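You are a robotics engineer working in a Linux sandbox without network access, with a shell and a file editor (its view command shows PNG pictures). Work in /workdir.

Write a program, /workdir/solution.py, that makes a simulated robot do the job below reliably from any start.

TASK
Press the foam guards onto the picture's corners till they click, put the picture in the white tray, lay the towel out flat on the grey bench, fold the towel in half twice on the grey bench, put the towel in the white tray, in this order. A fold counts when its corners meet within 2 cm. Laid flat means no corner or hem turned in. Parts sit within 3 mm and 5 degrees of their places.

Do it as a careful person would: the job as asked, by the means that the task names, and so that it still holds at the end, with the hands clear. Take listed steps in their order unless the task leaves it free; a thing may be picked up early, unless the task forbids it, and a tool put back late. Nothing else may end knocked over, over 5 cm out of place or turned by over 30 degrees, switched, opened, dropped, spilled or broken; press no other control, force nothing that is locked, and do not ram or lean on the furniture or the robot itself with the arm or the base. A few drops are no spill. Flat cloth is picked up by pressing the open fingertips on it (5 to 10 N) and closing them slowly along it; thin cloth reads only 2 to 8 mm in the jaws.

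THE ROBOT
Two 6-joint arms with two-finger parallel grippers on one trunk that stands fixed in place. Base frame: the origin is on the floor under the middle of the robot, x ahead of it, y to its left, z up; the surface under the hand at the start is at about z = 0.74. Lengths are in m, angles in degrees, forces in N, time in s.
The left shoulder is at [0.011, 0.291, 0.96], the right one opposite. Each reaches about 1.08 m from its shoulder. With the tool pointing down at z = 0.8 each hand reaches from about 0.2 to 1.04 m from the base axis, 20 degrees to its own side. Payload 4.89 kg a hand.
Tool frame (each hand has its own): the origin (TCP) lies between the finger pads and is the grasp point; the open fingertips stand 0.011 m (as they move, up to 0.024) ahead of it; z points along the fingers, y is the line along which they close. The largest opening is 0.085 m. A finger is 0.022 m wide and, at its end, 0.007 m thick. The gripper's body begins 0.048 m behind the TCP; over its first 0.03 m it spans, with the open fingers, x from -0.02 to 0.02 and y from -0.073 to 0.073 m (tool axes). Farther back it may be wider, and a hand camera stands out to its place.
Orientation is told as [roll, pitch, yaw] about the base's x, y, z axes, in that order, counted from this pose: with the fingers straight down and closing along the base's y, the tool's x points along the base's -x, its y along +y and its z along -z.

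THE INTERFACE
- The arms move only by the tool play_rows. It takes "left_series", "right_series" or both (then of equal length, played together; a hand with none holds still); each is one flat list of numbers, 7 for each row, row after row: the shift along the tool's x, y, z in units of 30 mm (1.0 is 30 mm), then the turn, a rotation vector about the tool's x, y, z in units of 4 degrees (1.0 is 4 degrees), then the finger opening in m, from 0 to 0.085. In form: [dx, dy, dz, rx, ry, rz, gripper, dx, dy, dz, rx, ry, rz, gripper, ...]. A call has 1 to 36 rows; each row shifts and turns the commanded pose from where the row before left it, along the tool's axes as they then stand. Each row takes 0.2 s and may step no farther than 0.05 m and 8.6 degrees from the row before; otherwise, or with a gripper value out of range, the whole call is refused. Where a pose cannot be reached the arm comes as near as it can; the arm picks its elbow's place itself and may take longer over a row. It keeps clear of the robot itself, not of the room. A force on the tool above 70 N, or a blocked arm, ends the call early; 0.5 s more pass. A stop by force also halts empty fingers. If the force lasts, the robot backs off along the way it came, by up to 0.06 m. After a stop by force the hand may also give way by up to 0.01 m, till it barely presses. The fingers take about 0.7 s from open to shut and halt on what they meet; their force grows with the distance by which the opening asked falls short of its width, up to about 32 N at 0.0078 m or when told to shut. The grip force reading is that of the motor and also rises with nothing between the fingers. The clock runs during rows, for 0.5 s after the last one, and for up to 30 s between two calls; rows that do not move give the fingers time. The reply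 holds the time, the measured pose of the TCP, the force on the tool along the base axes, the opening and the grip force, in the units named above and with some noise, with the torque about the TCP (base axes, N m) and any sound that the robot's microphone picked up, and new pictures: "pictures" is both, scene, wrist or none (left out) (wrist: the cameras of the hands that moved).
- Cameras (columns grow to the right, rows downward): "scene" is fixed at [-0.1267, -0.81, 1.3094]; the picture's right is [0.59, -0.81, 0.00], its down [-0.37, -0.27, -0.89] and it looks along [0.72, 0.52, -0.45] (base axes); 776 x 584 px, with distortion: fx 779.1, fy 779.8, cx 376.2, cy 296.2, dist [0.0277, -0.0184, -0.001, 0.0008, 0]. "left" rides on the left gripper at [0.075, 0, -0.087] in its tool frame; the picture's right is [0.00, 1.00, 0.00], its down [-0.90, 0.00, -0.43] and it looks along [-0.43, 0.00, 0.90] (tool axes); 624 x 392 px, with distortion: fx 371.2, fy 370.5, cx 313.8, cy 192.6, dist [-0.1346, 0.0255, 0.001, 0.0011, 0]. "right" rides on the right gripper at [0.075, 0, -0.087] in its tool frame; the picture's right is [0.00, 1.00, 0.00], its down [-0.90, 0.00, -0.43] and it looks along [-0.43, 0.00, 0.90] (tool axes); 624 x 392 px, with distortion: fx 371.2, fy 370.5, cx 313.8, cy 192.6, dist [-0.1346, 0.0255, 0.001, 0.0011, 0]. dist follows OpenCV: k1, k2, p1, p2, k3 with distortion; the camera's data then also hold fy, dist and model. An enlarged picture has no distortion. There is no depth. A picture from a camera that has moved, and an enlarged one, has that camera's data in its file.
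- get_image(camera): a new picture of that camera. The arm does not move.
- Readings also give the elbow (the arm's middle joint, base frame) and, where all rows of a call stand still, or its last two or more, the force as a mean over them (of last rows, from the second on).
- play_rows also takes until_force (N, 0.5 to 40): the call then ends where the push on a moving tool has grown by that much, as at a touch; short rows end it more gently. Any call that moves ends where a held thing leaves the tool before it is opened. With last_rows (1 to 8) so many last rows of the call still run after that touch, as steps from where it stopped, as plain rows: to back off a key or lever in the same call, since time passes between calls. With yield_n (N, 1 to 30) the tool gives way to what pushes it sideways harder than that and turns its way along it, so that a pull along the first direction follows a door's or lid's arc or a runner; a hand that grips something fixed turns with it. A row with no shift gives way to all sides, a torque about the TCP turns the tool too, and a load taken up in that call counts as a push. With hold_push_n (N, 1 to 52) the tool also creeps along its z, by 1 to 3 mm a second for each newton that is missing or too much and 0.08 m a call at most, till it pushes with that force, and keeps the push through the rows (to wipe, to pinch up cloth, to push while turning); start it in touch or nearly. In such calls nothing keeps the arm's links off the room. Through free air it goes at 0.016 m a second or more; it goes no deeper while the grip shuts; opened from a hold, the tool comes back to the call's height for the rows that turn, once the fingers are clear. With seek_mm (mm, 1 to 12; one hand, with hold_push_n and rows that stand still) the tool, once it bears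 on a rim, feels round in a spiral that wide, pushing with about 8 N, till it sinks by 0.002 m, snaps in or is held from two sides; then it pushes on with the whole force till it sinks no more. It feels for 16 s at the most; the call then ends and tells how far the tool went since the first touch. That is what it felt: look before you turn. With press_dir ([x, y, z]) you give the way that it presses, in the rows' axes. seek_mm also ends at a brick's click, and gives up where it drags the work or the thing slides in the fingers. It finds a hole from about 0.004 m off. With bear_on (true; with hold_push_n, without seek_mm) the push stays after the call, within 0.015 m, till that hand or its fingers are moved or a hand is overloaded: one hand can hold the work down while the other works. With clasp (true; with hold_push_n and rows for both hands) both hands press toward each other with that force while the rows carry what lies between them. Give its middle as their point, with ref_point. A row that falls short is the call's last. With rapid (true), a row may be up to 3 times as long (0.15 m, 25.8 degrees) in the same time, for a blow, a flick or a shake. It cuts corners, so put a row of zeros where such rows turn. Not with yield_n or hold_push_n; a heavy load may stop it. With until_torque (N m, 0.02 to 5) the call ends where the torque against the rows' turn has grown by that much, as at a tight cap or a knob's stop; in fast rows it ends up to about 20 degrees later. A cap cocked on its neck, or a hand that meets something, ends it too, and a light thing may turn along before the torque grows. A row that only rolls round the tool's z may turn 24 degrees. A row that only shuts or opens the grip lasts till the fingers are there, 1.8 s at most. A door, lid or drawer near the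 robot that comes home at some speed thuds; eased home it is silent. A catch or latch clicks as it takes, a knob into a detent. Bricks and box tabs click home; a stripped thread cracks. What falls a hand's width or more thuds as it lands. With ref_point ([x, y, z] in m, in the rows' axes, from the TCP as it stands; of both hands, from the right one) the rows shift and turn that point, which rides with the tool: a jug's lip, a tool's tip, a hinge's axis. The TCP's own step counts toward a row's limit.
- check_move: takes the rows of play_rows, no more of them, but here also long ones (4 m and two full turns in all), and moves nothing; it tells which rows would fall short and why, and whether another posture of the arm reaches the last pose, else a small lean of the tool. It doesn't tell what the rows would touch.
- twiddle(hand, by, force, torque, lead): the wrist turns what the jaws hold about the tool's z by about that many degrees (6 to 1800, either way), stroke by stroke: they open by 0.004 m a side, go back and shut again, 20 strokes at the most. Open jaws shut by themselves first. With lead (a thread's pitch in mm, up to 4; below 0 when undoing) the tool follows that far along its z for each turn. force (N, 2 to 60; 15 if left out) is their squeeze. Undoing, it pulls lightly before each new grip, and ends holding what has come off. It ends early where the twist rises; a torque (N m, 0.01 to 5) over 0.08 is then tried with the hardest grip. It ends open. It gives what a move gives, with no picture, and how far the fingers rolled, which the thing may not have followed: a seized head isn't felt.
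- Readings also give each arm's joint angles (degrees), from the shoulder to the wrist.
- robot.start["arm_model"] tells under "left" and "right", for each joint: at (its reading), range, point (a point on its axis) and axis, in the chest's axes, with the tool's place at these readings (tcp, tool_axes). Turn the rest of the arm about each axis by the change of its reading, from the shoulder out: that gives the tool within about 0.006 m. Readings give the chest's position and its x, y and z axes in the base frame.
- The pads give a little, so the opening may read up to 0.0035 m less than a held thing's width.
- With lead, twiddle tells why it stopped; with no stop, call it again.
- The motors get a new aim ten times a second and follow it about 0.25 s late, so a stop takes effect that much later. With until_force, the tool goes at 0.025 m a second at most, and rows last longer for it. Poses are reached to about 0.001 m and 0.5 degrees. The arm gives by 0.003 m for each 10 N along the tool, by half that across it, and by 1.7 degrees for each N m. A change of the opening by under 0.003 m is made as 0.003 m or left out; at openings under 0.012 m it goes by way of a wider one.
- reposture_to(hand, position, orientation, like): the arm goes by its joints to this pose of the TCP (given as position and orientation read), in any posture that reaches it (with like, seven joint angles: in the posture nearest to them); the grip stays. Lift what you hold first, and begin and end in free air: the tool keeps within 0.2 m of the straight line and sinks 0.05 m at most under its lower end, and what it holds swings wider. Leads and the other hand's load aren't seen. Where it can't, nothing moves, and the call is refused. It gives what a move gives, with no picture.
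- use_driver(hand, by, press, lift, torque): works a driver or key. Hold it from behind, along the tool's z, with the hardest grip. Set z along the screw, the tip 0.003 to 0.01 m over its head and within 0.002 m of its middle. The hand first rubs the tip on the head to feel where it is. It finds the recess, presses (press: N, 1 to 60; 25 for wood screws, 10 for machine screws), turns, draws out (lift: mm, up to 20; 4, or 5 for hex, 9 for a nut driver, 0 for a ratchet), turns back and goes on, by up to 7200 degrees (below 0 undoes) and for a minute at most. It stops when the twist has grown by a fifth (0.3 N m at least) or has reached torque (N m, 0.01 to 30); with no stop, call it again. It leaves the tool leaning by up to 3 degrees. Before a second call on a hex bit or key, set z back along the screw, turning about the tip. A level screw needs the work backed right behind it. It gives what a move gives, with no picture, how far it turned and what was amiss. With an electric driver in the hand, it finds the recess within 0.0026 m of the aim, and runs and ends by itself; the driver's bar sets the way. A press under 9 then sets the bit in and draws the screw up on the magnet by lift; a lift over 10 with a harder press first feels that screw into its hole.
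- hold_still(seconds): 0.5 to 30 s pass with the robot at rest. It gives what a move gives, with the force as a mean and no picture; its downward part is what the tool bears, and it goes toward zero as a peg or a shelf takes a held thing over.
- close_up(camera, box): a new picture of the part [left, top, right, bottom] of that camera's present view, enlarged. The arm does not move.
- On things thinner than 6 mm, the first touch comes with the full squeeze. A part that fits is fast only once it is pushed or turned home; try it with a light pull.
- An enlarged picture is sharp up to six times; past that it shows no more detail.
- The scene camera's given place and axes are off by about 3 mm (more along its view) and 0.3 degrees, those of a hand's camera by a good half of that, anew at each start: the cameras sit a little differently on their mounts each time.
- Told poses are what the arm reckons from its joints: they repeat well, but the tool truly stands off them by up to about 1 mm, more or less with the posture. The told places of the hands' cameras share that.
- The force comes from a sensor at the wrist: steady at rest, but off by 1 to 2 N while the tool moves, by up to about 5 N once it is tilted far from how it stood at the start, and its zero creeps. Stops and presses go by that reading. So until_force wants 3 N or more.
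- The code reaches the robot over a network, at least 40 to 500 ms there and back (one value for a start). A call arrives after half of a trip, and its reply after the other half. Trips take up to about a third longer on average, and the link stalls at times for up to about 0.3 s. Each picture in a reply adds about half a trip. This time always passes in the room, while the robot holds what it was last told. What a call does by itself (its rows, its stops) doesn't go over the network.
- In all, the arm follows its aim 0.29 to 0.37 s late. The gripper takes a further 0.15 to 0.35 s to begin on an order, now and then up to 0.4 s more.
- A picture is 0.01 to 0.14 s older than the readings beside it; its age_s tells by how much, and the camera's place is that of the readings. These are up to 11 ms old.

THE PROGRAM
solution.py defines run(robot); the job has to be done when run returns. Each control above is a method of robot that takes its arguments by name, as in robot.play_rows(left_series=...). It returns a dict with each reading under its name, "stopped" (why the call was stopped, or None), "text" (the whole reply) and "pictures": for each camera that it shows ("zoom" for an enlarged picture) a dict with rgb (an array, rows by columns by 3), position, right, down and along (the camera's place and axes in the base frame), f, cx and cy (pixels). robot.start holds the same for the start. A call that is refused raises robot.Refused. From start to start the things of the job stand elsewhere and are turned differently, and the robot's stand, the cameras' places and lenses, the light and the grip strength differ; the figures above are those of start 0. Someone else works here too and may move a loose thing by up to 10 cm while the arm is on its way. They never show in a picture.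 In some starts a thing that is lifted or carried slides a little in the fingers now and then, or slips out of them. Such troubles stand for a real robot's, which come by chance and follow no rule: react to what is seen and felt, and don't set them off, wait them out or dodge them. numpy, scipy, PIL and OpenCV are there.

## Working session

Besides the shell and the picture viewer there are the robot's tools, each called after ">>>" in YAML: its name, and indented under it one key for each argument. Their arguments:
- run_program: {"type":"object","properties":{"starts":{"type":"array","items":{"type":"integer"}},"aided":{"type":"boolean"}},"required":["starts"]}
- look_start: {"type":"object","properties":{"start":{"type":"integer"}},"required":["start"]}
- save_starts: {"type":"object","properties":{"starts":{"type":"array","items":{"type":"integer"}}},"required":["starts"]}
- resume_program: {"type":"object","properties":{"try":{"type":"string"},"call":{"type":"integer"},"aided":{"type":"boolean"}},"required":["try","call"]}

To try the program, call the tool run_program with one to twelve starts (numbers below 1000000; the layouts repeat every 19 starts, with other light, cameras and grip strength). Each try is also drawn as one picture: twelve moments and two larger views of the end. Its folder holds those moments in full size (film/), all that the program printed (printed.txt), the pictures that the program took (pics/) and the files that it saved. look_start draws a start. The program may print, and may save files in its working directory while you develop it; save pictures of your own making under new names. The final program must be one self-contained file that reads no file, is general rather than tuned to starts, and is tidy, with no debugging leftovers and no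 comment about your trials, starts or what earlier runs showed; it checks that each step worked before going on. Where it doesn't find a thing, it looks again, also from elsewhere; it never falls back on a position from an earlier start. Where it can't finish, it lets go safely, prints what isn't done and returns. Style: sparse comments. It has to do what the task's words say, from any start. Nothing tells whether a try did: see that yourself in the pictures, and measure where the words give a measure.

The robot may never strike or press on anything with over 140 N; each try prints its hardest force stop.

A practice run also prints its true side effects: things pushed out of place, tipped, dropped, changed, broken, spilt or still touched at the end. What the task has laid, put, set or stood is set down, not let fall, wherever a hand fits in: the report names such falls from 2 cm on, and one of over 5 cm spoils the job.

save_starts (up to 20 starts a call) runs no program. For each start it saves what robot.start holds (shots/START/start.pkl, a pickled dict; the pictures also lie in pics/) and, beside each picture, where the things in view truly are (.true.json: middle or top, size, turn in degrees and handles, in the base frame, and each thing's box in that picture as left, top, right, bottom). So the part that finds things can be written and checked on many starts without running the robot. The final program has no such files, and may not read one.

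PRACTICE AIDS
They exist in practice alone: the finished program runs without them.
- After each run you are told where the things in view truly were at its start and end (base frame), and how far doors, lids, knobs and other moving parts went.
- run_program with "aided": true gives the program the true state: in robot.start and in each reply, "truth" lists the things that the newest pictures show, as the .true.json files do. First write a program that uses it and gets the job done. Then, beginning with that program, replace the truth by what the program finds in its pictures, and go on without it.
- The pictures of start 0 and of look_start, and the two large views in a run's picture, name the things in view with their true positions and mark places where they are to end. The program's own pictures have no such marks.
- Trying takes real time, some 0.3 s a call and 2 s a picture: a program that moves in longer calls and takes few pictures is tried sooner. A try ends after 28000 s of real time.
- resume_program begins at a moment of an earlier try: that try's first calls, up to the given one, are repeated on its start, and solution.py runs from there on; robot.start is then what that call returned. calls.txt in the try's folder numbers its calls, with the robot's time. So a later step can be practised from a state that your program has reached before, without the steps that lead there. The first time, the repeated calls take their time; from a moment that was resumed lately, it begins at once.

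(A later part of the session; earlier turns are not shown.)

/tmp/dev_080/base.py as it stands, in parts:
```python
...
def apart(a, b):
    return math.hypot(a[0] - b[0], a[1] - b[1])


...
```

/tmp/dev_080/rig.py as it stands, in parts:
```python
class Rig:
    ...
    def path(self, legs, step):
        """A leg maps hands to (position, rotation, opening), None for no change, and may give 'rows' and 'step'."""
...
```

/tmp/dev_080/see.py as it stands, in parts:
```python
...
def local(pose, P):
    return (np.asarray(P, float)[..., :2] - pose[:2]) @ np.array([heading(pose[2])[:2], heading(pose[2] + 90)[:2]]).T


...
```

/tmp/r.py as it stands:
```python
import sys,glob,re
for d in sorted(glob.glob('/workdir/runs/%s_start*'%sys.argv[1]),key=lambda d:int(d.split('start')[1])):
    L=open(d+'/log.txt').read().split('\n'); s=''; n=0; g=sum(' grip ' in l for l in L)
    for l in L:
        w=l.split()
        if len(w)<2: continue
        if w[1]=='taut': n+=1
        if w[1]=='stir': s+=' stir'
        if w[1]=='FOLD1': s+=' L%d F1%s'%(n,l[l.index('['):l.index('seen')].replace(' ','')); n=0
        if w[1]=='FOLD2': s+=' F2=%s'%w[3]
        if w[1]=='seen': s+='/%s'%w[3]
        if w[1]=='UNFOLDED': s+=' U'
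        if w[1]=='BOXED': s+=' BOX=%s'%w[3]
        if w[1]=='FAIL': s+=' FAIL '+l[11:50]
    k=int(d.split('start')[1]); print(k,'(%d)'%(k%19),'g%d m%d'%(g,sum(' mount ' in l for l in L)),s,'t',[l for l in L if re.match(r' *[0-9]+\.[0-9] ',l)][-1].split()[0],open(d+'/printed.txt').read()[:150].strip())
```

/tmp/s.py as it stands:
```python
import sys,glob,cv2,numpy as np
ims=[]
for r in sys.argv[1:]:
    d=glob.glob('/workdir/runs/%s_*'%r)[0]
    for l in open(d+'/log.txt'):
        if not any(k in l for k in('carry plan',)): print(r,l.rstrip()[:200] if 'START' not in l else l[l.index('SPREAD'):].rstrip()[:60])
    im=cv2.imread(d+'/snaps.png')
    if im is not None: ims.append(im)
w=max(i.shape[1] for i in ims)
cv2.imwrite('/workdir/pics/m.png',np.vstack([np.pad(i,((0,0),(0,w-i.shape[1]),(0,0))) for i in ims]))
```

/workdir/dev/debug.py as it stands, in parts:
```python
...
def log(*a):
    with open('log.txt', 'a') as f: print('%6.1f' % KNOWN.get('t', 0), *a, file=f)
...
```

```bash
cd /workdir; cat /tmp/b1.py; ls runs | cut -d_ -f1 | uniq -c | tail -16; python3 /tmp/b1.py 073 076 077 078 079 080 081 2>&1 | tail -90
```

```text
exec(open('/tmp/an.py').read())
for d in sorted(sum((glob.glob('/workdir/runs/%s_*'%r) for r in sys.argv[1:]),[])):
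    if not os.path.exists(d+'/data.jsonl'): continue
    N=[json.loads(l) for l in open(d+'/data.jsonl')]; s=''
    for e in N:
        if e['tag']=='flat': I=e['ids']
        if e['tag']=='F2': F2=np.array(e['own'])[I]; out=np.array(e['outline'])
        if e['tag']=='gripped':
            pose=np.array(e['pose']); C=np.array(e['own'])[I]; tip=np.array(e['tips'][0]); loc=lambda P:(local(pose,P)*1000).round().astype(int)
            t=loc(tip); s='%s d%d gap%.1f F2 %s edge %d | grip %s z%s'%(d[-11:],e.get('depth',0)*1000,e['gaps'][0]*1000,str((loc(F2)-t).tolist()).replace(' ',''),(loc(out[3])-t)[1],str((loc(C)-t).tolist()).replace(' ',''),str(((C[:,2]-0.74)*1000).round().astype(int).tolist()).replace(' ',''))
        if e['tag']=='over': s+=' g%.1f'%(e['gaps'][0]*1000)
        if e['tag']=='boxed':
            C=np.array(e['own'])[I]; g=np.array(e['goal']); q=(local(g,C)*1000).round().astype(int)
            print(s,'| box',str((q[1:]-q[0]).tolist()).replace(' ',''),'S%d'%(1000*max(apart(a,b) for a in C for b in C)))
      1 068
      1 069
      1 070
      1 071
      1 072
     12 073
      1 074
      1 075
      1 076
      1 077
     12 078
      1 079
     12 080
     12 081
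      6 082
      6 083
073_start22 d0 gap8.2 F2 [[-77,26],[-77,29],[-80,45],[-78,29]] edge 40 | grip [[-61,26],[-61,28],[-59,44],[-67,24]] z[3,8,15,41] g7.0 | box [[6,7],[-5,23],[-6,10]] S23
073_start22 d0 gap12.5 F2 [[-90,31],[-92,26],[-92,44],[-97,30]] edge 39 | grip [[-84,28],[-87,23],[-82,40],[-93,25]] z[3,8,6,30] g7.4 | box [[-2,0],[7,19],[-15,3]] S27
073_start22 d0 gap7.4 F2 [[-101,19],[-101,21],[-93,32],[-96,16]] edge 27 | grip [[-98,19],[-95,23],[-87,31],[-92,15]] z[4,12,23,33] g6.6 | box [[18,53],[25,69],[20,55]] S73
073_start28 d0 gap8.8 F2 [[-91,41],[-89,41],[-92,41],[-93,28]] edge 40 | grip [[-70,41],[-71,42],[-82,41],[-88,25]] z[4,10,15,23] g8.0 | box [[9,8],[-8,1],[-12,-13]] S29
073_start28 d0 gap7.2 F2 [[-107,21],[-109,22],[-109,32],[-113,18]] edge 29 | grip [[-105,20],[-106,22],[-106,32],[-110,17]] z[3,9,21,32] g6.4 | box [[-55,11],[-53,27],[-60,10]] S60
073_start28 d0 gap8.4 F2 [[-91,36],[-93,35],[-93,40],[-93,27]] edge 40 | grip [[-70,33],[-80,35],[-85,40],[-90,24]] z[3,10,19,28] g8.0 | box [[-18,8],[-29,12],[-34,-5]] S34
073_start33 d0 gap7.6 F2 [[-94,30],[-96,30],[-95,39],[-93,32]] edge 39 | grip [[-92,29],[-94,30],[-92,39],[-90,31]] z[3,9,17,26] g7.3 | box [[8,60],[6,71],[9,66]] S72
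073_start33 d0 gap8.4 F2 [[-90,36],[-90,36],[-94,40],[-94,32]] edge 38 | grip [[-82,34],[-82,36],[-89,39],[-90,28]] z[9,16,21,33] g7.6 | box [[4,11],[1,19],[-8,9]] S18
073_start33 d0 gap12.4 F2 [[-108,35],[-108,33],[-112,38],[-107,24]] edge 39 | grip [[-102,34],[-102,32],[-105,38],[-102,24]] z[3,9,14,22] g9.2 | box [[-1,2],[4,19],[0,4]] S18
073_start38 d0 gap7.7 F2 [[-76,20],[-81,20],[-77,31],[-78,19]] edge 30 | grip [[-74,21],[-76,23],[-70,32],[-73,18]] z[3,10,26,35] g6.6 | box [[-4,30],[-6,36],[-8,24]] S36
073_start38 d0 gap7.7 F2 [[-119,14],[-116,17],[-116,30],[-113,15]] edge 29 | grip [[-116,16],[-113,19],[-110,32],[-109,17]] z[3,8,13,21] g6.6 | box [[17,20],[2,31],[-13,20]] S30
073_start40 d0 gap16.6 F2 [[-96,27],[-98,23],[-94,30],[-94,9]] edge 30 | grip [[-90,31],[-93,27],[-88,32],[-92,12]] z[4,9,14,21] g16.6 | box [[-3,3],[-17,1],[-20,-19]] S27
073_start40 d0 gap7.8 F2 [[-94,27],[-92,26],[-97,18],[-93,15]] edge 27 | grip [[-88,31],[-85,29],[-91,22],[-88,19]] z[5,14,16,23] g7.0 | box [[50,54],[32,37],[35,34]] S74
073_start42 d0 gap8.6 F2 [[-83,26],[-79,27],[-78,29],[-77,13]] edge 28 | grip [[-78,26],[-69,29],[-76,29],[-76,11]] z[5,13,19,30] g7.0 | box [[50,56],[28,55],[28,39]] S74
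073_start42 d0 gap8.6 F2 [[-118,18],[-114,24],[-114,35],[-98,39]] edge 39 | grip [[-113,17],[-108,25],[-108,35],[-92,38]] z[3,9,20,27] g7.0 | box [[20,61],[17,73],[29,75]] S80
073_start42 d0 gap9.0 F2 [[-95,26],[-96,25],[-95,30],[-86,17]] edge 29 | grip [[-91,23],[-92,23],[-89,27],[-83,14]] z[7,13,21,24] g7.0 | box [[-1,7],[-3,11],[4,-5]] S16
073_start45 d0 gap8.0 F2 [[-98,17],[-99,17],[-93,28],[-93,20]] edge 27 | grip [[-97,17],[-96,18],[-89,29],[-88,20]] z[4,9,18,29] g6.5 | box [[2,52],[5,69],[6,61]] S69
073_start45 d0 gap7.7 F2 [[-81,10],[-77,13],[-79,28],[-72,22]] edge 26 | grip [[-80,10],[-75,14],[-75,29],[-68,21]] z[3,8,13,29] g6.0 | box [[12,18],[24,70],[34,66]] S74
073_start45 d0 gap7.7 F2 [[-109,26],[-109,25],[-112,35],[-110,27]] edge 36 | grip [[-104,27],[-104,25],[-106,36],[-106,27]] z[4,10,16,29] g6.8 | box [[9,10],[11,12],[8,-4]] S16
073_start46 d0 gap10.8 F2 [[-103,36],[-102,38],[-98,42],[-92,33]] edge 40 | grip [[-96,34],[-93,37],[-88,42],[-84,28]] z[3,11,17,36] g10.0 | box [[41,25],[9,34],[11,24]] S47
073_start46 d0 gap12.4 F2 [[-101,26],[-98,28],[-96,42],[-92,23]] edge 41 | grip [[-92,31],[-85,35],[-79,48],[-83,28]] z[3,8,9,21] g11.6 | box [[5,8],[-1,15],[-10,-7]] S23
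073_start49 d0 gap8.4 F2 [[-96,30],[-93,30],[-96,43],[-93,29]] edge 41 | grip [[-86,30],[-84,30],[-90,42],[-89,27]] z[3,9,12,23] g7.7 | box [[43,71],[28,80],[23,60]] S84
073_start49 d0 gap10.5 F2 [[-100,40],[-100,39],[-96,42],[-92,27]] edge 39 | grip [[-88,40],[-91,40],[-87,42],[-88,27]] z[9,15,22,26] g8.8 | box [[-4,3],[-5,10],[-1,-6]] S15
073_start54 d0 gap8.5 F2 [[-113,35],[-112,35],[-111,46],[-114,36]] edge 42 | grip [[-105,35],[-106,36],[-104,46],[-109,35]] z[4,10,17,30] g7.1 | box [[5,11],[5,24],[-4,10]] S24
073_start54 d0 gap9.2 F2 [[-116,32],[-114,35],[-113,32],[-111,28]] edge 28 | grip [[-109,31],[-104,35],[-105,33],[-107,24]] z[4,11,17,28] g7.6 | box [[7,13],[-9,17],[-31,3]] S39
073_start54 d0 gap8.0 F2 [[-78,32],[-77,37],[-77,43],[-70,31]] edge 37 | grip [[-71,32],[-65,37],[-67,42],[-61,32]] z[4,10,17,21] g7.1 | box [[4,14],[-3,17],[2,11]] S17
076_start33 d0 gap13.5 F2 [[-41,-36],[-40,-31],[-40,-25],[-33,-37]] edge -30 | grip [[-38,28],[-38,32],[-38,26],[-30,21]] z[43,17,12,3] g12.4 | box [[-1,7],[0,-4],[3,-8]] S14
077_start33 d0 gap11.6 F2 [[-66,-40],[-65,-35],[-65,-29],[-58,-41]] edge -34 | grip [[-60,35],[-53,45],[-58,37],[-48,34]] z[35,13,9,6] g10.5 | box [[-2,8],[3,3],[9,-11]] S22
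078_start58 d56 gap12.9 F2 [[-42,43],[-39,44],[-45,54],[-42,42]] edge 55 | grip [[-28,21],[-25,24],[-36,41],[-36,29]] z[3,7,42,47] g12.3 | box [[-2,3],[-5,12],[-8,2]] S13
078_start60 d55 gap12.2 F2 [[-43,49],[-43,49],[-40,53],[-37,43]] edge 52 | grip [[-29,22],[-33,27],[-29,31],[-30,17]] z[3,13,23,54] g11.9 | box [[-3,4],[-3,6],[-3,5]] S7
078_start61 d49 gap12.9 F2 [[-46,48],[-49,45],[-46,52],[-47,40]] edge 48 | grip [[-34,19],[-38,26],[-38,32],[-42,21]] z[3,10,16,48] g12.9 | box [[2,1],[1,9],[-3,-4]] S13
078_start62 d48 gap14.4 F2 [[-48,45],[-50,46],[-47,46],[-48,37]] edge 45 | grip [[-35,23],[-38,31],[-39,33],[-43,25]] z[3,10,39,39] g13.2 | box [[-4,5],[-5,3],[-10,-8]] S14
078_start63 d56 gap14.5 F2 [[-45,51],[-43,50],[-44,54],[-45,39]] edge 54 | grip [[-33,23],[-36,24],[-34,33],[-39,11]] z[3,14,18,47] g13.2 | box [[4,5],[1,7],[-5,-7]] S15
078_start64 d56 gap10.1 F2 [[-45,42],[-56,41],[-52,52],[-36,35]] edge 55 | grip [[-35,12],[-49,25],[-49,37],[-33,19]] z[12,3,40,45] g8.7 | box [[-11,-2],[-22,17],[-12,4]] S28
078_start65 d51 gap14.0 F2 [[-45,44],[-42,45],[-40,51],[-37,39]] edge 49 | grip [[-30,27],[-32,27],[-31,30],[-28,16]] z[3,11,21,50] g12.4 | box [[1,2],[2,13],[-1,1]] S12
078_start67 d54 gap13.1 F2 [[-44,45],[-41,46],[-43,54],[-49,40]] edge 52 | grip [[-30,20],[-32,23],[-32,28],[-41,18]] z[3,12,15,53] g12.9 | box [[3,6],[2,14],[-11,-2]] S20
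078_start68 d48 gap12.6 F2 [[-50,45],[-50,47],[-50,46],[-44,42]] edge 45 | grip [[-37,21],[-40,26],[-41,30],[-41,22]] z[3,12,22,44] g11.8 | box [[15,22],[11,26],[10,20]] S28
080_start66 d55 gap13.9 F2 [[-45,46],[-40,49],[-43,51],[-40,37]] edge 52 | grip [[-27,31],[-29,30],[-34,32],[-35,10]] z[3,18,25,50] g12.7 | box [[1,7],[-1,8],[-7,-7]] S15
080_start70 d51 gap13.6 F2 [[-40,50],[-45,48],[-44,53],[-43,45]] edge 50 | grip [[-31,19],[-35,27],[-35,33],[-40,28]] z[3,12,19,44] g12.7 | box [[-6,2],[-11,3],[-14,-5]] S14
080_start71 d57 gap11.2 F2 [[-46,37],[-41,44],[-38,55],[-36,42]] edge 55 | grip [[-22,26],[-34,21],[-32,25],[-30,19]] z[10,9,15,52] g10.0 | box [[-97,5],[-102,10],[-105,-2]] S104
080_start71 d49 gap11.6 F2 [[-44,38],[-41,43],[-43,50],[-41,37]] edge 48 | grip [[-34,15],[-32,25],[-35,31],[-36,19]] z[16,12,18,51] g10.4 | box [[10,17],[4,24],[0,17]] S24
080_start72 d49 gap11.2 F2 [[-40,38],[-40,43],[-49,47],[-34,32]] edge 46 | grip [[-28,18],[-26,24],[-38,34],[-27,13]] z[10,14,25,43] g10.4 | box [[1,13],[-13,18],[-6,2]] S21
080_start73 d48 gap12.8 F2 [[-39,48],[-41,46],[-44,45],[-43,30]] edge 44 | grip [[-27,21],[-32,23],[-34,30],[-36,12]] z[3,12,18,53] g12.0 | box [[-5,-2],[-7,1],[-12,-6]] S13
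080_start74 d58 gap12.3 F2 [[-43,46],[-46,48],[-45,54],[-44,41]] edge 55 | grip [[-30,23],[-37,27],[-37,31],[-38,15]] z[3,11,16,56] g12.0 | box [[-2,5],[-1,10],[-7,-3]] S14
080_start75 d48 gap13.2 F2 [[-40,52],[-42,52],[-44,53],[-36,45]] edge 44 | grip [[-26,21],[-32,30],[-37,32],[-28,15]] z[3,14,25,56] g12.8 | box [[-3,9],[-6,7],[-6,1]] S9
080_start76 d53 gap13.2 F2 [[-43,45],[-43,50],[-42,52],[-34,39]] edge 52 | grip [[-33,27],[-34,29],[-34,30],[-27,11]] z[3,11,19,46] g12.5 | box [[0,8],[-2,7],[-1,-5]] S13
080_start78 d51 gap12.3 F2 [[-44,46],[-43,47],[-43,51],[-39,38]] edge 49 | grip [[-33,22],[-31,25],[-32,32],[-35,15]] z[3,16,20,51] g11.5 | box [[-1,0],[-4,7],[-5,-1]] S8
080_start87 d48 gap13.2 F2 [[-44,42],[-42,45],[-43,48],[-39,42]] edge 45 | grip [[-32,25],[-29,31],[-31,35],[-32,18]] z[3,9,39,52] g12.8 | box [[4,6],[2,8],[0,4]] S8
080_start88 d51 gap12.9 F2 [[-47,43],[-43,40],[-43,49],[-39,34]] edge 49 | grip [[-28,32],[-34,27],[-39,28],[-31,8]] z[3,28,43,48] g12.2 | box [[0,-1],[-1,11],[-3,-3]] S14
81_start100 d53 gap13.3 F2 [[-44,52],[-43,50],[-43,49],[-40,38]] edge 50 | grip [[-37,9],[-30,30],[-39,34],[-36,22]] z[4,6,30,43] g12.7 | box [[-2,2],[-6,-2],[-7,-7]] S10
81_start101 d53 gap14.8 F2 [[-45,52],[-37,59],[-43,49],[-34,51]] edge 49 | grip [[-42,17],[-30,15],[-38,29],[-27,24]] z[5,4,47,56] g14.4 | box [[11,9],[4,6],[7,9]] S14
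81_start103 d61 gap12.8 F2 [[-37,47],[-40,51],[-35,59],[-37,45]] edge 59 | grip [[-37,13],[-38,17],[-33,21],[-29,17]] z[6,14,15,57] g12.2 | box [[-1,4],[1,10],[-9,-2]] S15
81_start105 d57 gap12.7 F2 [[-45,51],[-41,53],[-37,58],[-36,53]] edge 55 | grip [[-34,12],[-35,22],[-33,25],[-30,26]] z[13,15,23,56] g11.5 | box [[7,13],[9,16],[8,15]] S18
81_start107 d54 gap12.0 F2 [[-35,48],[-39,49],[-39,50],[-35,42]] edge 51 | grip [[-31,5],[-32,18],[-33,27],[-29,23]] z[7,11,24,50] g11.6 | box [[-2,10],[-5,12],[-3,10]] S12
081_start71 d59 gap12.3 F2 [[-38,52],[-41,49],[-41,58],[-40,45]] edge 57 | grip [[-28,18],[-32,24],[-38,26],[-34,22]] z[3,14,27,52] g12.0 | box [[-5,2],[-3,13],[-8,2]] S13
081_start83 d59 gap12.4 F2 [[-42,53],[-46,51],[-41,58],[-44,44]] edge 56 | grip [[-28,21],[-38,19],[-36,23],[-38,17]] z[2,11,16,55] g11.6 | box [[-29,11],[-27,23],[-38,12]] S39
081_start95 d53 gap12.8 F2 [[-48,45],[-50,46],[-44,50],[-41,41]] edge 50 | grip [[-35,24],[-37,30],[-37,28],[-34,16]] z[5,19,29,52] g11.6 | box [[-9,1],[-2,5],[-8,-4]] S11
081_start96 d54 gap12.4 F2 [[-38,50],[-39,52],[-38,52],[-35,48]] edge 52 | grip [[-34,13],[-34,19],[-32,27],[-29,25]] z[6,13,23,51] g12.0 | box [[2,8],[-4,5],[-3,3]] S7
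081_start98 d53 gap13.3 F2 [[-39,53],[-41,52],[-41,52],[-40,42]] edge 50 | grip [[-32,17],[-31,23],[-36,31],[-34,18]] z[3,10,27,53] g12.9 | box [[-3,8],[-3,10],[-8,1]] S10
081_start99 d55 gap10.4 F2 [[-32,55],[-38,50],[-40,52],[-40,42]] edge 52 | grip [[-25,7],[-31,20],[-33,25],[-31,24]] z[4,12,19,49] g9.2 | box [[-14,8],[-15,14],[-19,5]] S20
```

```bash
cd /workdir; cat > /tmp/b5.py <<'E'
exec(open('/tmp/an.py').read())
rows=[]
for d in sorted(sum((glob.glob('/workdir/runs/%s_*'%r) for r in sys.argv[1:]),[])):
    if not os.path.exists(d+'/data.jsonl'): continue
    N=[json.loads(l) for l in open(d+'/data.jsonl')]; s=''
    for e in N:
        if e['tag']=='flat': I=e['ids']
        if e['tag']=='gripped':
            pose=np.array(e['pose']); tip=np.array(e['tips'][0]); hold=local(pose,tip); s='%s gap%.1f'%(d[-9:],e['gaps'][0]*1000)
        if e['tag']=='over':
            g=np.array(e['goal']); C=np.array(e['own'])[I]; q=((local(g,C)-hold)*1000).round().astype(int)
            s+=' g%.1f over %s'%(e['gaps'][0]*1000,str(np.c_[q,((C[:,2]-0.86)*1000).round().astype(int)].tolist()).replace(' ',''))
        if e['tag']=='boxed':
            C=np.array(e['own'])[I]; g=np.array(e['goal']); q=((local(g,C)-hold)*1000).round().astype(int)
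            S=1000*max(apart(a,b) for a in C for b in C)
            rows.append((S,s+' | box '+str(np.c_[q,((C[:,2]-0.74)*1000).round().astype(int)].tolist()).replace(' ','')+' S%d'%S))
for S,s in sorted(rows): print(s)
E
python3 /tmp/b5.py 078 080 081; cat dev/things.py | head -30
```

```text
8_start60 gap12.2 g11.9 over [[-34,20,-4],[-37,25,9],[-28,28,21],[-31,10,49]] | box [[-32,43,7],[-35,47,11],[-36,49,20],[-36,47,33]] S7
1_start96 gap12.4 g12.0 over [[-34,11,-4],[-34,17,5],[-32,23,16],[-28,18,45]] | box [[-31,43,7],[-29,50,10],[-35,47,20],[-34,45,27]] S7
0_start87 gap13.2 g12.8 over [[-36,21,-7],[-32,28,0],[-34,28,36],[-33,14,45]] | box [[-38,44,7],[-35,50,15],[-36,52,20],[-39,48,31]] S8
0_start78 gap12.3 g11.5 over [[-38,17,-11],[-32,21,4],[-33,28,8],[-33,8,38]] | box [[-33,45,7],[-34,45,15],[-37,52,20],[-38,44,31]] S8
0_start75 gap13.2 g12.8 over [[-30,21,-2],[-33,29,12],[-40,30,22],[-29,9,51]] | box [[-28,46,7],[-31,55,10],[-34,53,15],[-34,47,32]] S9
1_start98 gap13.3 g12.9 over [[-31,18,-4],[-31,22,3],[-36,27,22],[-33,12,46]] | box [[-31,48,7],[-34,55,9],[-34,57,16],[-39,48,29]] S10
_start100 gap13.3 g12.7 over [[-38,7,-11],[-33,28,4],[-44,21,32],[-39,11,37]] | box [[-24,52,7],[-26,55,12],[-30,51,16],[-31,45,23]] S10
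1_start95 gap12.8 g11.6 over [[-42,15,-7],[-38,26,8],[-37,23,19],[-34,9,42]] | box [[-28,53,7],[-36,54,11],[-29,58,16],[-35,49,24]] S11
_start107 gap12.0 g11.6 over [[-32,4,-9],[-35,16,0],[-36,21,14],[-31,15,39]] | box [[-32,36,11],[-34,46,15],[-37,47,23],[-35,45,31]] S12
8_start65 gap14.0 g12.4 over [[-39,17,-13],[-35,22,-1],[-30,24,12],[-30,8,39]] | box [[-36,43,7],[-35,45,14],[-34,55,19],[-37,43,30]] S12
0_start76 gap13.2 g12.5 over [[-34,25,-8],[-40,23,6],[-37,24,12],[-29,6,38]] | box [[-32,45,7],[-32,53,10],[-35,52,16],[-33,40,29]] S13
8_start61 gap12.9 g12.9 over [[-34,20,-4],[-39,25,5],[-38,29,10],[-42,14,43]] | box [[-42,49,7],[-41,50,13],[-42,58,17],[-45,45,26]] S13
8_start58 gap12.9 g12.3 over [[-31,17,-8],[-28,20,-3],[-35,29,41],[-34,18,41]] | box [[-27,48,7],[-30,50,11],[-33,60,17],[-36,49,24]] S13
1_start71 gap12.3 g12.0 over [[-31,17,-8],[-36,21,8],[-36,26,22],[-33,18,45]] | box [[-30,46,7],[-35,47,11],[-33,59,18],[-38,48,28]] S13
0_start73 gap12.8 g12.0 over [[-32,16,-6],[-34,21,9],[-35,27,13],[-37,4,43]] | box [[-29,46,7],[-34,44,10],[-36,47,15],[-41,41,24]] S13
0_start70 gap13.6 g12.7 over [[-36,17,-4],[-37,24,3],[-39,29,13],[-44,21,40]] | box [[-25,45,7],[-31,48,10],[-36,48,14],[-39,41,20]] S14
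0_start88 gap12.9 g12.2 over [[-31,27,-13],[-37,23,12],[-39,24,30],[-32,2,33]] | box [[-35,46,7],[-35,45,17],[-36,56,21],[-38,42,30]] S14
8_start62 gap14.4 g13.2 over [[-42,15,-9],[-40,25,-1],[-39,19,36],[-44,13,35]] | box [[-33,43,7],[-37,48,11],[-37,46,19],[-43,35,22]] S14
_start101 gap14.8 g14.4 over [[-41,17,-1],[-28,16,-3],[-36,22,43],[-24,16,52]] | box [[-37,50,7],[-26,59,7],[-33,56,18],[-30,59,28]] S14
0_start74 gap12.3 g12.0 over [[-37,19,-9],[-40,22,1],[-40,26,7],[-42,10,43]] | box [[-32,52,7],[-34,56,11],[-33,62,15],[-39,48,24]] S14
8_start63 gap14.5 g13.2 over [[-38,17,-11],[-37,19,6],[-37,28,8],[-41,3,35]] | box [[-38,47,7],[-34,52,10],[-37,54,15],[-43,40,24]] S15
_start103 gap12.8 g12.2 over [[-36,12,-4],[-39,14,6],[-33,18,7],[-32,11,46]] | box [[-32,45,7],[-34,50,11],[-32,55,16],[-41,43,30]] S15
0_start66 gap13.9 g12.7 over [[-34,25,-6],[-36,23,12],[-38,26,21],[-38,2,43]] | box [[-34,48,7],[-32,55,11],[-34,56,16],[-40,42,27]] S15
_start105 gap12.7 g11.5 over [[-34,8,-3],[-36,21,5],[-34,21,15],[-33,19,48]] | box [[-30,46,8],[-23,59,10],[-21,62,19],[-22,61,27]] S18
8_start67 gap13.1 g12.9 over [[-34,21,-1],[-32,22,8],[-33,29,14],[-42,15,49]] | box [[-29,46,7],[-26,53,10],[-27,60,13],[-41,45,22]] S20
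1_start99 gap10.4 g9.2 over [[-24,8,-6],[-30,18,2],[-34,21,11],[-30,18,39]] | box [[-14,44,7],[-28,52,13],[-30,58,19],[-34,50,27]] S20
0_start72 gap11.2 g10.4 over [[-32,11,2],[-29,20,1],[-40,29,18],[-28,7,34]] | box [[-30,31,7],[-30,44,15],[-43,49,17],[-36,33,31]] S21
0_start71 gap11.6 g10.4 over [[-38,10,3],[-33,23,6],[-35,27,14],[-34,7,45]] | box [[-33,33,7],[-23,50,11],[-30,57,16],[-33,50,31]] S24
8_start64 gap10.1 g8.7 over [[-29,15,-6],[-33,36,-12],[-49,21,38],[-30,12,37]] | box [[-26,40,7],[-37,38,6],[-49,57,24],[-38,44,39]] S28
8_start68 gap12.6 g11.8 over [[-44,17,-4],[-42,27,4],[-41,29,17],[-40,16,42]] | box [[-44,8,7],[-29,30,7],[-34,35,15],[-34,29,26]] S28
1_start83 gap12.4 g11.6 over [[-26,21,-15],[-41,18,6],[-38,22,11],[-39,10,50]] | box [[-3,32,7],[-32,44,7],[-30,56,14],[-41,44,27]] S39
0_start71 gap11.2 g10.0 over [[72,40,-107],[-35,18,2],[-31,22,7],[-27,10,45]] | box [[72,41,15],[-25,45,7],[-31,50,10],[-33,38,20]] S104
BENCH = 0.74
BOARD_TOP, BOARD_SIZE = BENCH + 0.014, (0.22, 0.34)
TRAY_FLOOR, TRAY_RIM, TRAY_SIZE = BENCH + 0.004, BENCH + 0.055, (0.23, 0.29)
FRAME_SIZE, FRAME_HEIGHT, FRAME_GRIP, BAR = (0.17, 0.13), 0.02, 0.0305, 0.018
GUARD_HEIGHT, GUARD_CAP, GUARD_GRIP, GUARD_BEVEL = 0.019, 0.008, 0.0105, 0.0028
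GUARD_TOPS = np.array([BOARD_TOP, BENCH, BOARD_TOP + FRAME_HEIGHT]) + GUARD_HEIGHT
CLOSE_UP = (0.007, 0.005, 0.003, 0.0015)
GUARD = np.array([[-24, -24], [24, -24], [24, 5], [5, 5], [5, 24], [-24, 24]]) / 1000


def sides(outline, top, foot, trim):
    edges = []
    for a, b in zip(outline, np.roll(outline, -1, 0)):
        edges.append((a + unit(b - a) * trim, b - unit(b - a) * trim, top, foot))
    return edges


def rings(size, *bands):
    return [(oblong(size[0] + 2 * out, size[1] + 2 * out), label) for out, label in bands]


def fit_frame(views, pose, foot=BOARD_TOP):
    top = foot + FRAME_HEIGHT
    outer = sides(oblong(*FRAME_SIZE), top, foot, 0.036)
    inner = sides(oblong(FRAME_SIZE[0] - 2 * BAR, FRAME_SIZE[1] - 2 * BAR)[::-1], top, top - 0.005, 0.003)
    pose, agree = refine(views, 'rusty', pose, outer + inner, (0.006, 0.004), 0.15, 'plain')
    return refine(views, 'rusty', pose, outer, (0.002, 0.002), 0.15, 'plain')[0], agree


def find_frame(views, centre, half, foot=BOARD_TOP):
```

```bash
cd /workdir; for r in 081_start72 080_start83 073_start48 073_start20; do echo == $r; grep -n -v "^ *[0-9.]* *\(survey\|mount\|frame\)" runs/$r/log.txt | cut -c1-210 | awk 'NR<=70' | grep -B1 -A9 -E "inhand \[-?[0-9]+, -?([5-9]|[1-9][0-9])," | head -34; done
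```

```text
== 081_start72
47: 221.5  depth 5.0
48: 227.9  grip 0.0312 14.4 [0.3 0.3 0. ] inhand [1, 7, 0] over 0.9
49: 235.1  over 2 0.0381 agree 0.24 0.68 over 0.9 seen 0.7 inhand [-1, -7, 7] (2.3 3.9 1.7) seat [1, 0] [-2, 0]
50: 236.8   ! 86 stopped in row 4 (left hand): the held thing left the tool; the commanded pose is now the measured one
51: 239.3   ! 87 heard: pop
52: 243.1   ! 89 heard: snap
53: 282.9 FAIL pressing the guards on Traceback (most recent call last):
54:  File "solution.py", line 1674, in attempt
55:    step()
56:    ~~~~^^
57:  File "solution.py", line 950, in fit_guards
58:    guards, plans = self.loose_guards(self.locate_frame(h, 0.04)), []
== 080_start83
17: 122.8 guard [0.58, 0.2, 0.04] (0.6 -3.0 -0.6)
18: 128.8  grip 0.0308 16.0 [-0.2 -0.1  0.9] inhand [-1, -8, -1] over -0.3
19: 135.3  over 0 0.0651 agree 0.46 0.68 over -0.3 seen -4.8 inhand [2, 1, -8] (1.8 -3.0 11.5) seat [1, 0] [1, 1]
20: 137.7   ! 42 stopped in row 7 (left hand): the held thing left the tool; the commanded pose is now the measured one
22: 150.1   ! 47 heard: thud
23: 150.1 guard [0.37, 0.18, 0.44] (-0.8 -6.4 0.9)
24: 155.0  grip 0.0475 36.2 [-4.5  2.8  2.8] inhand [-6, 0, 6] over 0.7
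25: 159.1  over 1 0.0475 agree 0.79 0.41 over 0.7 seen 6.2 inhand [-6, 1, 6] (-0.1 -0.9 -0.3) seat [31, 88] [26, 90]
26: 161.7  in -0.9 [-0.6 -0.4  0.2] ('true', [37, 84], 12)
27: 170.5   ! 54 the left tool went since the first touch: [-0.0065, -0.0005, -0.0003] | stopped in row 3 (left hand): it sank and bears again, or is held from two sides; the commanded pose is now the measured 
28: 170.5  seek -0.3 [-0.4 -0.5  1.9] ('true', [53, 78], -10)
== 073_start48
37: 259.8 guard [0.86, 0.41, 0.25] (0.2 -0.3 -0.2)
38: 267.2  grip 0.0313 14.8 [-0.9 -0.6  3.9] inhand [1, 8, 1] over 1.3
39: 272.3  over 3 0.0493 agree 0.35 0.73 over 1.3 inhand [1, -6, 0] (3.4 3.2 0.9) seat [-2, -1] [-2, 1]
40: 274.6   ! 76 stopped in row 4 (left hand): the held thing left the tool; the commanded pose is now the measured one
41: 316.6 FAIL no loose guard was found
== 073_start20
16: 123.1 guard [0.81, 0.34, 0.19] (0.2 0.1 0.1)
17: 130.7  grip 0.0308 16.5 [ 0.3 -0.2 -0.7] inhand [0, -7, 0] over 0.8
18: 136.0  over 1 0.0709 agree 0.20 0.80 over 0.8 inhand [2, 3, -10] (2.0 -3.8 1.5) seat [2, 0] [1, 0]
19: 138.9   ! 37 stopped in row 5 (left hand): the held thing left the tool; the commanded pose is now the measured one
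21: 155.2 guard [0.84, 0.08, 0.04] (0.8 0.2 0.2)
22: 162.6  grip 0.0308 16.5 [-0.3 -0.1  2.7] inhand [0, 0, 1] over -0.0
23: 170.1  over 0 0.0477 agree 0.96 0.67 over -0.0 inhand [-1, -1, -2] (-0.1 -0.8 0.2) seat [1, 0] [1, 1]
24: 174.0  in 2.9 [ 0.  -1.2  1.2] ('true', [1, 0], 10)
25: 178.0   ! 48 the left tool went since the first touch: [0.0007, 0.0003, -0.0063] | stopped in row 3 (left hand): it sank and bears again, or is held from two sides; the commanded pose is now the measured on
26: 178.0  seek 9.2 [ 0.3 -1.3  2.1] ('true', [1, 0], 3)
27: 187.1   ! 52 heard: snap
--
51: 321.4   ! 98 stopped in row 6 (left hand): the held thing left the tool; the commanded pose is now the measured one
52: 321.4  grip 0.0264 0.1 [ 1.2 -1.1  2.7] inhand [-2, 9, 12] over 6.9
54: 333.8 guard [0.12, 0.01, 0.45] (-1.9 -1.0 1.0)
55: 341.0  grip 0.0279 5.8 [ 0.2 -0.2 12.3] inhand [-1, 9, 11] over 5.6
57: 354.0 guard [-0.22, 0.05, 0.42] (-1.7 -1.2 0.4)
58: 360.9  grip 0.0293 12.8 [ 1.5 -2.4  9.8] inhand [-2, 7, 11] over 4.9
59: 362.6   ! 113 stopped in row 4 (left hand): the held thing left the tool; the commanded pose is now the measured one
60: 365.3 FAIL not all guards clicked on
```

```bash
cd /workdir; grep -l " T " runs/0[78]*/log.txt | cut -d/ -f2 | tr '\n' ' '; echo; grep -h " T " runs/082*/log.txt | head -3; python3 - <<'E'
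import glob,re,ast,numpy as np
R=[]
for f in glob.glob('/workdir/runs/082_*/log.txt'):
    for l in open(f):
        if ' T ' in l:
            m=re.match(r'\s*[\d.]+ T (\d) ([\d.]+) (\[.*?\]) ([\d.]+) ([\d.-]+) inhand (\[.*?\]) (\w+) \| ([\d.]+) ([\d.-]+) inhand (\[.*?\]) (\w+)',l)
            if m: R.append((int(m[1]),float(m[2]),ast.literal_eval(m[3]),float(m[4]),float(m[5]),ast.literal_eval(m[6]),m[7],float(m[8]),float(m[9]),ast.literal_eval(m[10]),m[11]))
print(len(R))
for r in sorted(R,key=lambda r:(r[1],r[2][2])):
    if abs(r[5][1])>=3 or abs(r[9][1])>=3: print(r)
for s in (0.027,0.031,0.034):
    A=[r for r in R if r[1]==s]; print(s,len(A),'gap %.4f force %.1f min %.1f'%(np.mean([r[3] for r in A]),np.mean([r[4] for r in A]),np.min([r[4] for r in A])),'cut',sum(r[6]=='True' for r in A),sum(r[10]=='True' for r in A),'z',np.mean([r[5][2] for r in A]), np.percentile([r[8] for r in A],[0,2,10,50,100]))
E
```

```text
082_start0 082_start1 082_start12 082_start4 082_start5 082_start7 083_start0 083_start1 083_start12 083_start20 083_start4 083_start7 
  11.4 T 0 0.027 [-0.1, -3.1, -0.4] 0.0317 14.5 inhand [1, 0, 0] False | 0.0317 14.0 inhand [1, 0, 0] False
  18.2 T 0 0.031 [-1.8, -1.1, -0.1] 0.0339 9.4 inhand [1, 0, 0] False | 0.0339 9.1 inhand [2, 0, 1] False
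  25.8 T 0 0.034 [-2.5, 3.9, -1.4] 0.0355 7.2 inhand [3, 0, 2] False | 0.0355 6.6 inhand [3, -1, 2] False
281
(1, 0.027, [1.5, -1.8, -1.1], 0.0304, 17.3, [-2, 8, 0], 'False', 0.0304, 16.6, [-1, 7, 1], 'False')
(1, 0.027, [-0.9, 1.7, -1.0], 0.0307, 17.8, [1, -7, 3], 'False', 0.0307, 17.2, [1, -7, 3], 'False')
(0, 0.027, [2.7, -2.3, -0.9], 0.0312, 19.5, [-3, -7, 3], 'False', 0.0307, 18.0, [-2, -7, 3], 'False')
(0, 0.027, [-2.3, 1.1, -0.5], 0.0303, 18.8, [4, 7, 1], 'False', 0.0303, 19.4, [4, 7, 1], 'False')
(1, 0.027, [1.7, 3.0, -0.5], 0.0312, 15.8, [-2, 6, 1], 'False', 0.0312, 15.3, [-2, 6, 1], 'False')
(1, 0.027, [-1.5, -0.7, -0.3], 0.0303, 16.5, [1, -7, 3], 'False', 0.0303, 17.5, [1, -7, 3], 'False')
(0, 0.027, [-0.9, -1.2, -0.1], 0.0303, 17.5, [0, 7, 4], 'False', 0.0313, 17.0, [1, 7, 5], 'False')
(1, 0.027, [-1.3, 2.6, -0.1], 0.0299, 19.2, [4, -8, 0], 'False', 0.0303, 18.8, [4, -8, 0], 'False')
(1, 0.027, [-0.2, -2.8, 0.8], 0.0252, 2.2, [0, 5, 11], 'True', 0.0272, 0.1, [0, 5, 30], 'False')
(0, 0.031, [-1.3, 0.3, -1.2], 0.0341, 10.2, [3, -6, 2], 'False', 0.0341, 9.0, [3, -7, 3], 'False')
(0, 0.031, [0.3, -3.9, -0.6], 0.0344, 10.2, [0, 6, 3], 'False', 0.0339, 9.1, [-1, 7, 3], 'False')
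(1, 0.031, [1.0, -3.6, 0.6], 0.0339, 9.5, [0, -5, 0], 'False', 0.0339, 8.9, [0, -6, -1], 'False')
(1, 0.031, [2.0, 1.6, 0.7], 0.0313, 0.1, [-2, -6, -15], 'False', 0.0313, 0.0, [-1, -6, 15], 'False')
(0, 0.034, [2.7, 2.6, -0.4], 0.036, 5.4, [-2, -6, 3], 'False', 0.036, 6.5, [-3, -5, 3], 'False')
(1, 0.034, [-1.4, 3.7, 0.2], 0.0368, 11.7, [4, 6, -1], 'False', 0.0365, 5.9, [4, 6, -1], 'False')
(0, 0.034, [-1.3, 2.9, 0.7], 0.0347, 13.2, [1, 5, -2], 'False', 0.034, 0.6, [0, 5, 29], 'True')
0.027 94 gap 0.0310 force 15.8 min 2.2 cut 1 0 z 0.9042553191489362 [ 0.1   12.786 13.4   15.4   19.4  ]
0.031 94 gap 0.0337 force 9.3 min 0.0 cut 1 0 z 0.2978723404255319 [ 0.     7.872  8.6    9.5   13.2  ]
0.034 93 gap 0.0358 force 7.4 min 0.5 cut 8 3 z 0.44086021505376344 [0.    0.536 5.7   6.6   9.2  ]
```

```bash
cd /workdir; cat > /tmp/b6.py <<'E'
exec(open('/tmp/an.py').read())
import re
rows=[]
for d in sorted(sum((glob.glob('/workdir/runs/%s_*'%r) for r in sys.argv[1:]),[])):
    if not os.path.exists(d+'/data.jsonl'): continue
    N=[json.loads(l) for l in open(d+'/data.jsonl')]; L=open(d+'/log.txt').read()
    f=np.median([float(x) for x in re.findall(r' grip 0\.03\d+ ([\d.]+)',L)])
    for e in N:
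        if e['tag']=='flat': I=e['ids']
        if e['tag']=='gripped': a=e['gaps']
        if e['tag']=='over': b=e['gaps']
        if e['tag']=='boxed':
            C=np.array(e['own'])[I]; S=1000*max(apart(a,b) for a in C for b in C)
            rows.append((b[0],'%s L %.1f %.1f R %.1f %.1f f %.1f S%d'%(d[-8:],a[0]*1e3,b[0]*1e3,a[1]*1e3,b[1]*1e3,f,S)))
for S,s in sorted(rows): print(s)
E
python3 /tmp/b6.py 078 080 081; python3 /tmp/r.py 081 | cut -c1-220; head -c 600 runs/081_start83/calls.txt
```

```text
_start64 L 10.1 8.7 R 12.9 12.3 f 5.4 S28
_start99 L 10.4 9.2 R 9.2 8.8 f 17.1 S20
_start71 L 11.2 10.0 R 12.0 11.2 f 14.3 S104
_start71 L 11.6 10.4 R 12.0 11.2 f 14.3 S24
_start72 L 11.2 10.4 R 13.6 13.1 f 15.0 S21
_start78 L 12.3 11.5 R 14.7 11.5 f 16.9 S8
start105 L 12.7 11.5 R 9.2 9.2 f 16.1 S18
_start83 L 12.4 11.6 R 11.1 9.7 f 16.7 S39
_start95 L 12.8 11.6 R 14.0 9.6 f 14.3 S11
start107 L 12.0 11.6 R 11.2 10.8 f 17.0 S12
_start68 L 12.6 11.8 R 10.4 9.6 f 4.2 S28
_start60 L 12.2 11.9 R 10.9 9.9 f 4.2 S7
_start71 L 12.3 12.0 R 14.8 11.2 f 14.7 S13
_start73 L 12.8 12.0 R 14.0 12.8 f 14.5 S13
_start74 L 12.3 12.0 R 12.7 9.7 f 17.1 S14
_start96 L 12.4 12.0 R 10.8 9.2 f 17.6 S7
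_start88 L 12.9 12.2 R 8.7 8.7 f 17.4 S14
start103 L 12.8 12.2 R 9.3 9.0 f 15.6 S15
_start58 L 12.9 12.3 R 11.5 10.9 f 4.9 S13
_start65 L 14.0 12.4 R 11.2 10.1 f 4.0 S12
_start76 L 13.2 12.5 R 15.1 13.9 f 15.8 S13
_start66 L 13.9 12.7 R 9.9 9.6 f 14.6 S15
_start70 L 13.6 12.7 R 15.3 11.2 f 12.7 S14
start100 L 13.3 12.7 R 14.8 13.3 f 14.1 S10
_start75 L 13.2 12.8 R 15.2 14.4 f 12.9 S9
_start87 L 13.2 12.8 R 10.1 9.7 f 16.2 S8
_start61 L 12.9 12.9 R 16.3 16.3 f 3.5 S13
_start67 L 13.1 12.9 R 9.2 8.7 f 4.7 S20
_start98 L 13.3 12.9 R 16.7 16.7 f 12.6 S10
_start62 L 14.4 13.2 R 12.4 10.4 f 5.0 S14
_start63 L 14.5 13.2 R 14.7 13.7 f 3.6 S15
start101 L 14.8 14.4 R 14.0 10.1 f 14.6 S14
71 (14) g4 m2  L1 F1[-1,-3][2,5] F2=13/12 BOX=13 t 501.7 
72 (15) g4 m1  FAIL  pressing the guards on Traceback (most FAIL  putting the board back Traceback (most t 408.8 Not done: pressing the guards on, and what follows it (no loose guard was found)
Not done: putting the board back, and what follows it (the board is n
83 (7) g5 m2  L1 F1[-6,-4][1,8] F2=14/14 BOX=40 t 488.1 
95 (0) g4 m2  L2 F1[0,0][-1,11] F2=10/12 BOX=11 t 529.4 
96 (1) g5 m2  L2 F1[-1,1][2,10] F2=6/8 BOX=8 t 570.2 
98 (3) g4 m2  L2 F1[0,-2][1,6] F2=11/11 BOX=10 t 509.6 
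99 (4) g4 m2  L5 F1[-6,-6][10,8] F2=15/11 BOX=21 t 674.5 
100 (5) g4 m2  L3 F1[2,-1][-1,9] F2=14/12 BOX=11 t 565.5 
101 (6) g4 m2  L4 F1[8,6][-5,21] F2=12/15 BOX=14 t 669.6 
103 (8) g4 m2  L11 F1[-3,2][-8,-8] F2=13/17 U L4 F1[7,5][-3,11] F2=16/20 U L4 F1[-3,4][-2,9] F2=14/15 BOX=16 t 1474.3 
105 (10) g4 m2  L7 F1[3,2][10,11] F2=10/10 BOX=18 t 812.1 
107 (12) g4 m2  L8 F1[-3,-1][-3,7] F2=9/10 BOX=13 t 911.6 
1 1.9 s play_rows
2 4.4 s play_rows
3 16.5 s play_rows
4 21.4 s play_rows
5 25.2 s play_rows
6 28.7 s play_rows
7 36.7 s play_rows
8 38.6 s play_rows
9 45.8 s play_rows
10 48.0 s play_rows
11 50.9 s play_rows
12 51.9 s play_rows
13 53.3 s play_rows
14 55.8 s play_rows
15 60.1 s play_rows
16 61.5 s play_rows
17 62.9 s play_rows
18 65.7 s play_rows
19 67.2 s play_rows
20 69.5 s play_rows
21 71.3 s play_rows
22 73.2 s play_rows
23 74.1 s play_rows
24 77.8 s play_rows
25 84.9 s play_rows
26 86.1 s play_rows
27 87.4 s play_rows
28 90.6 s play_rows
29 97.1 s play_rows
30 98.5 s play_rows
31 99.9 s p
```

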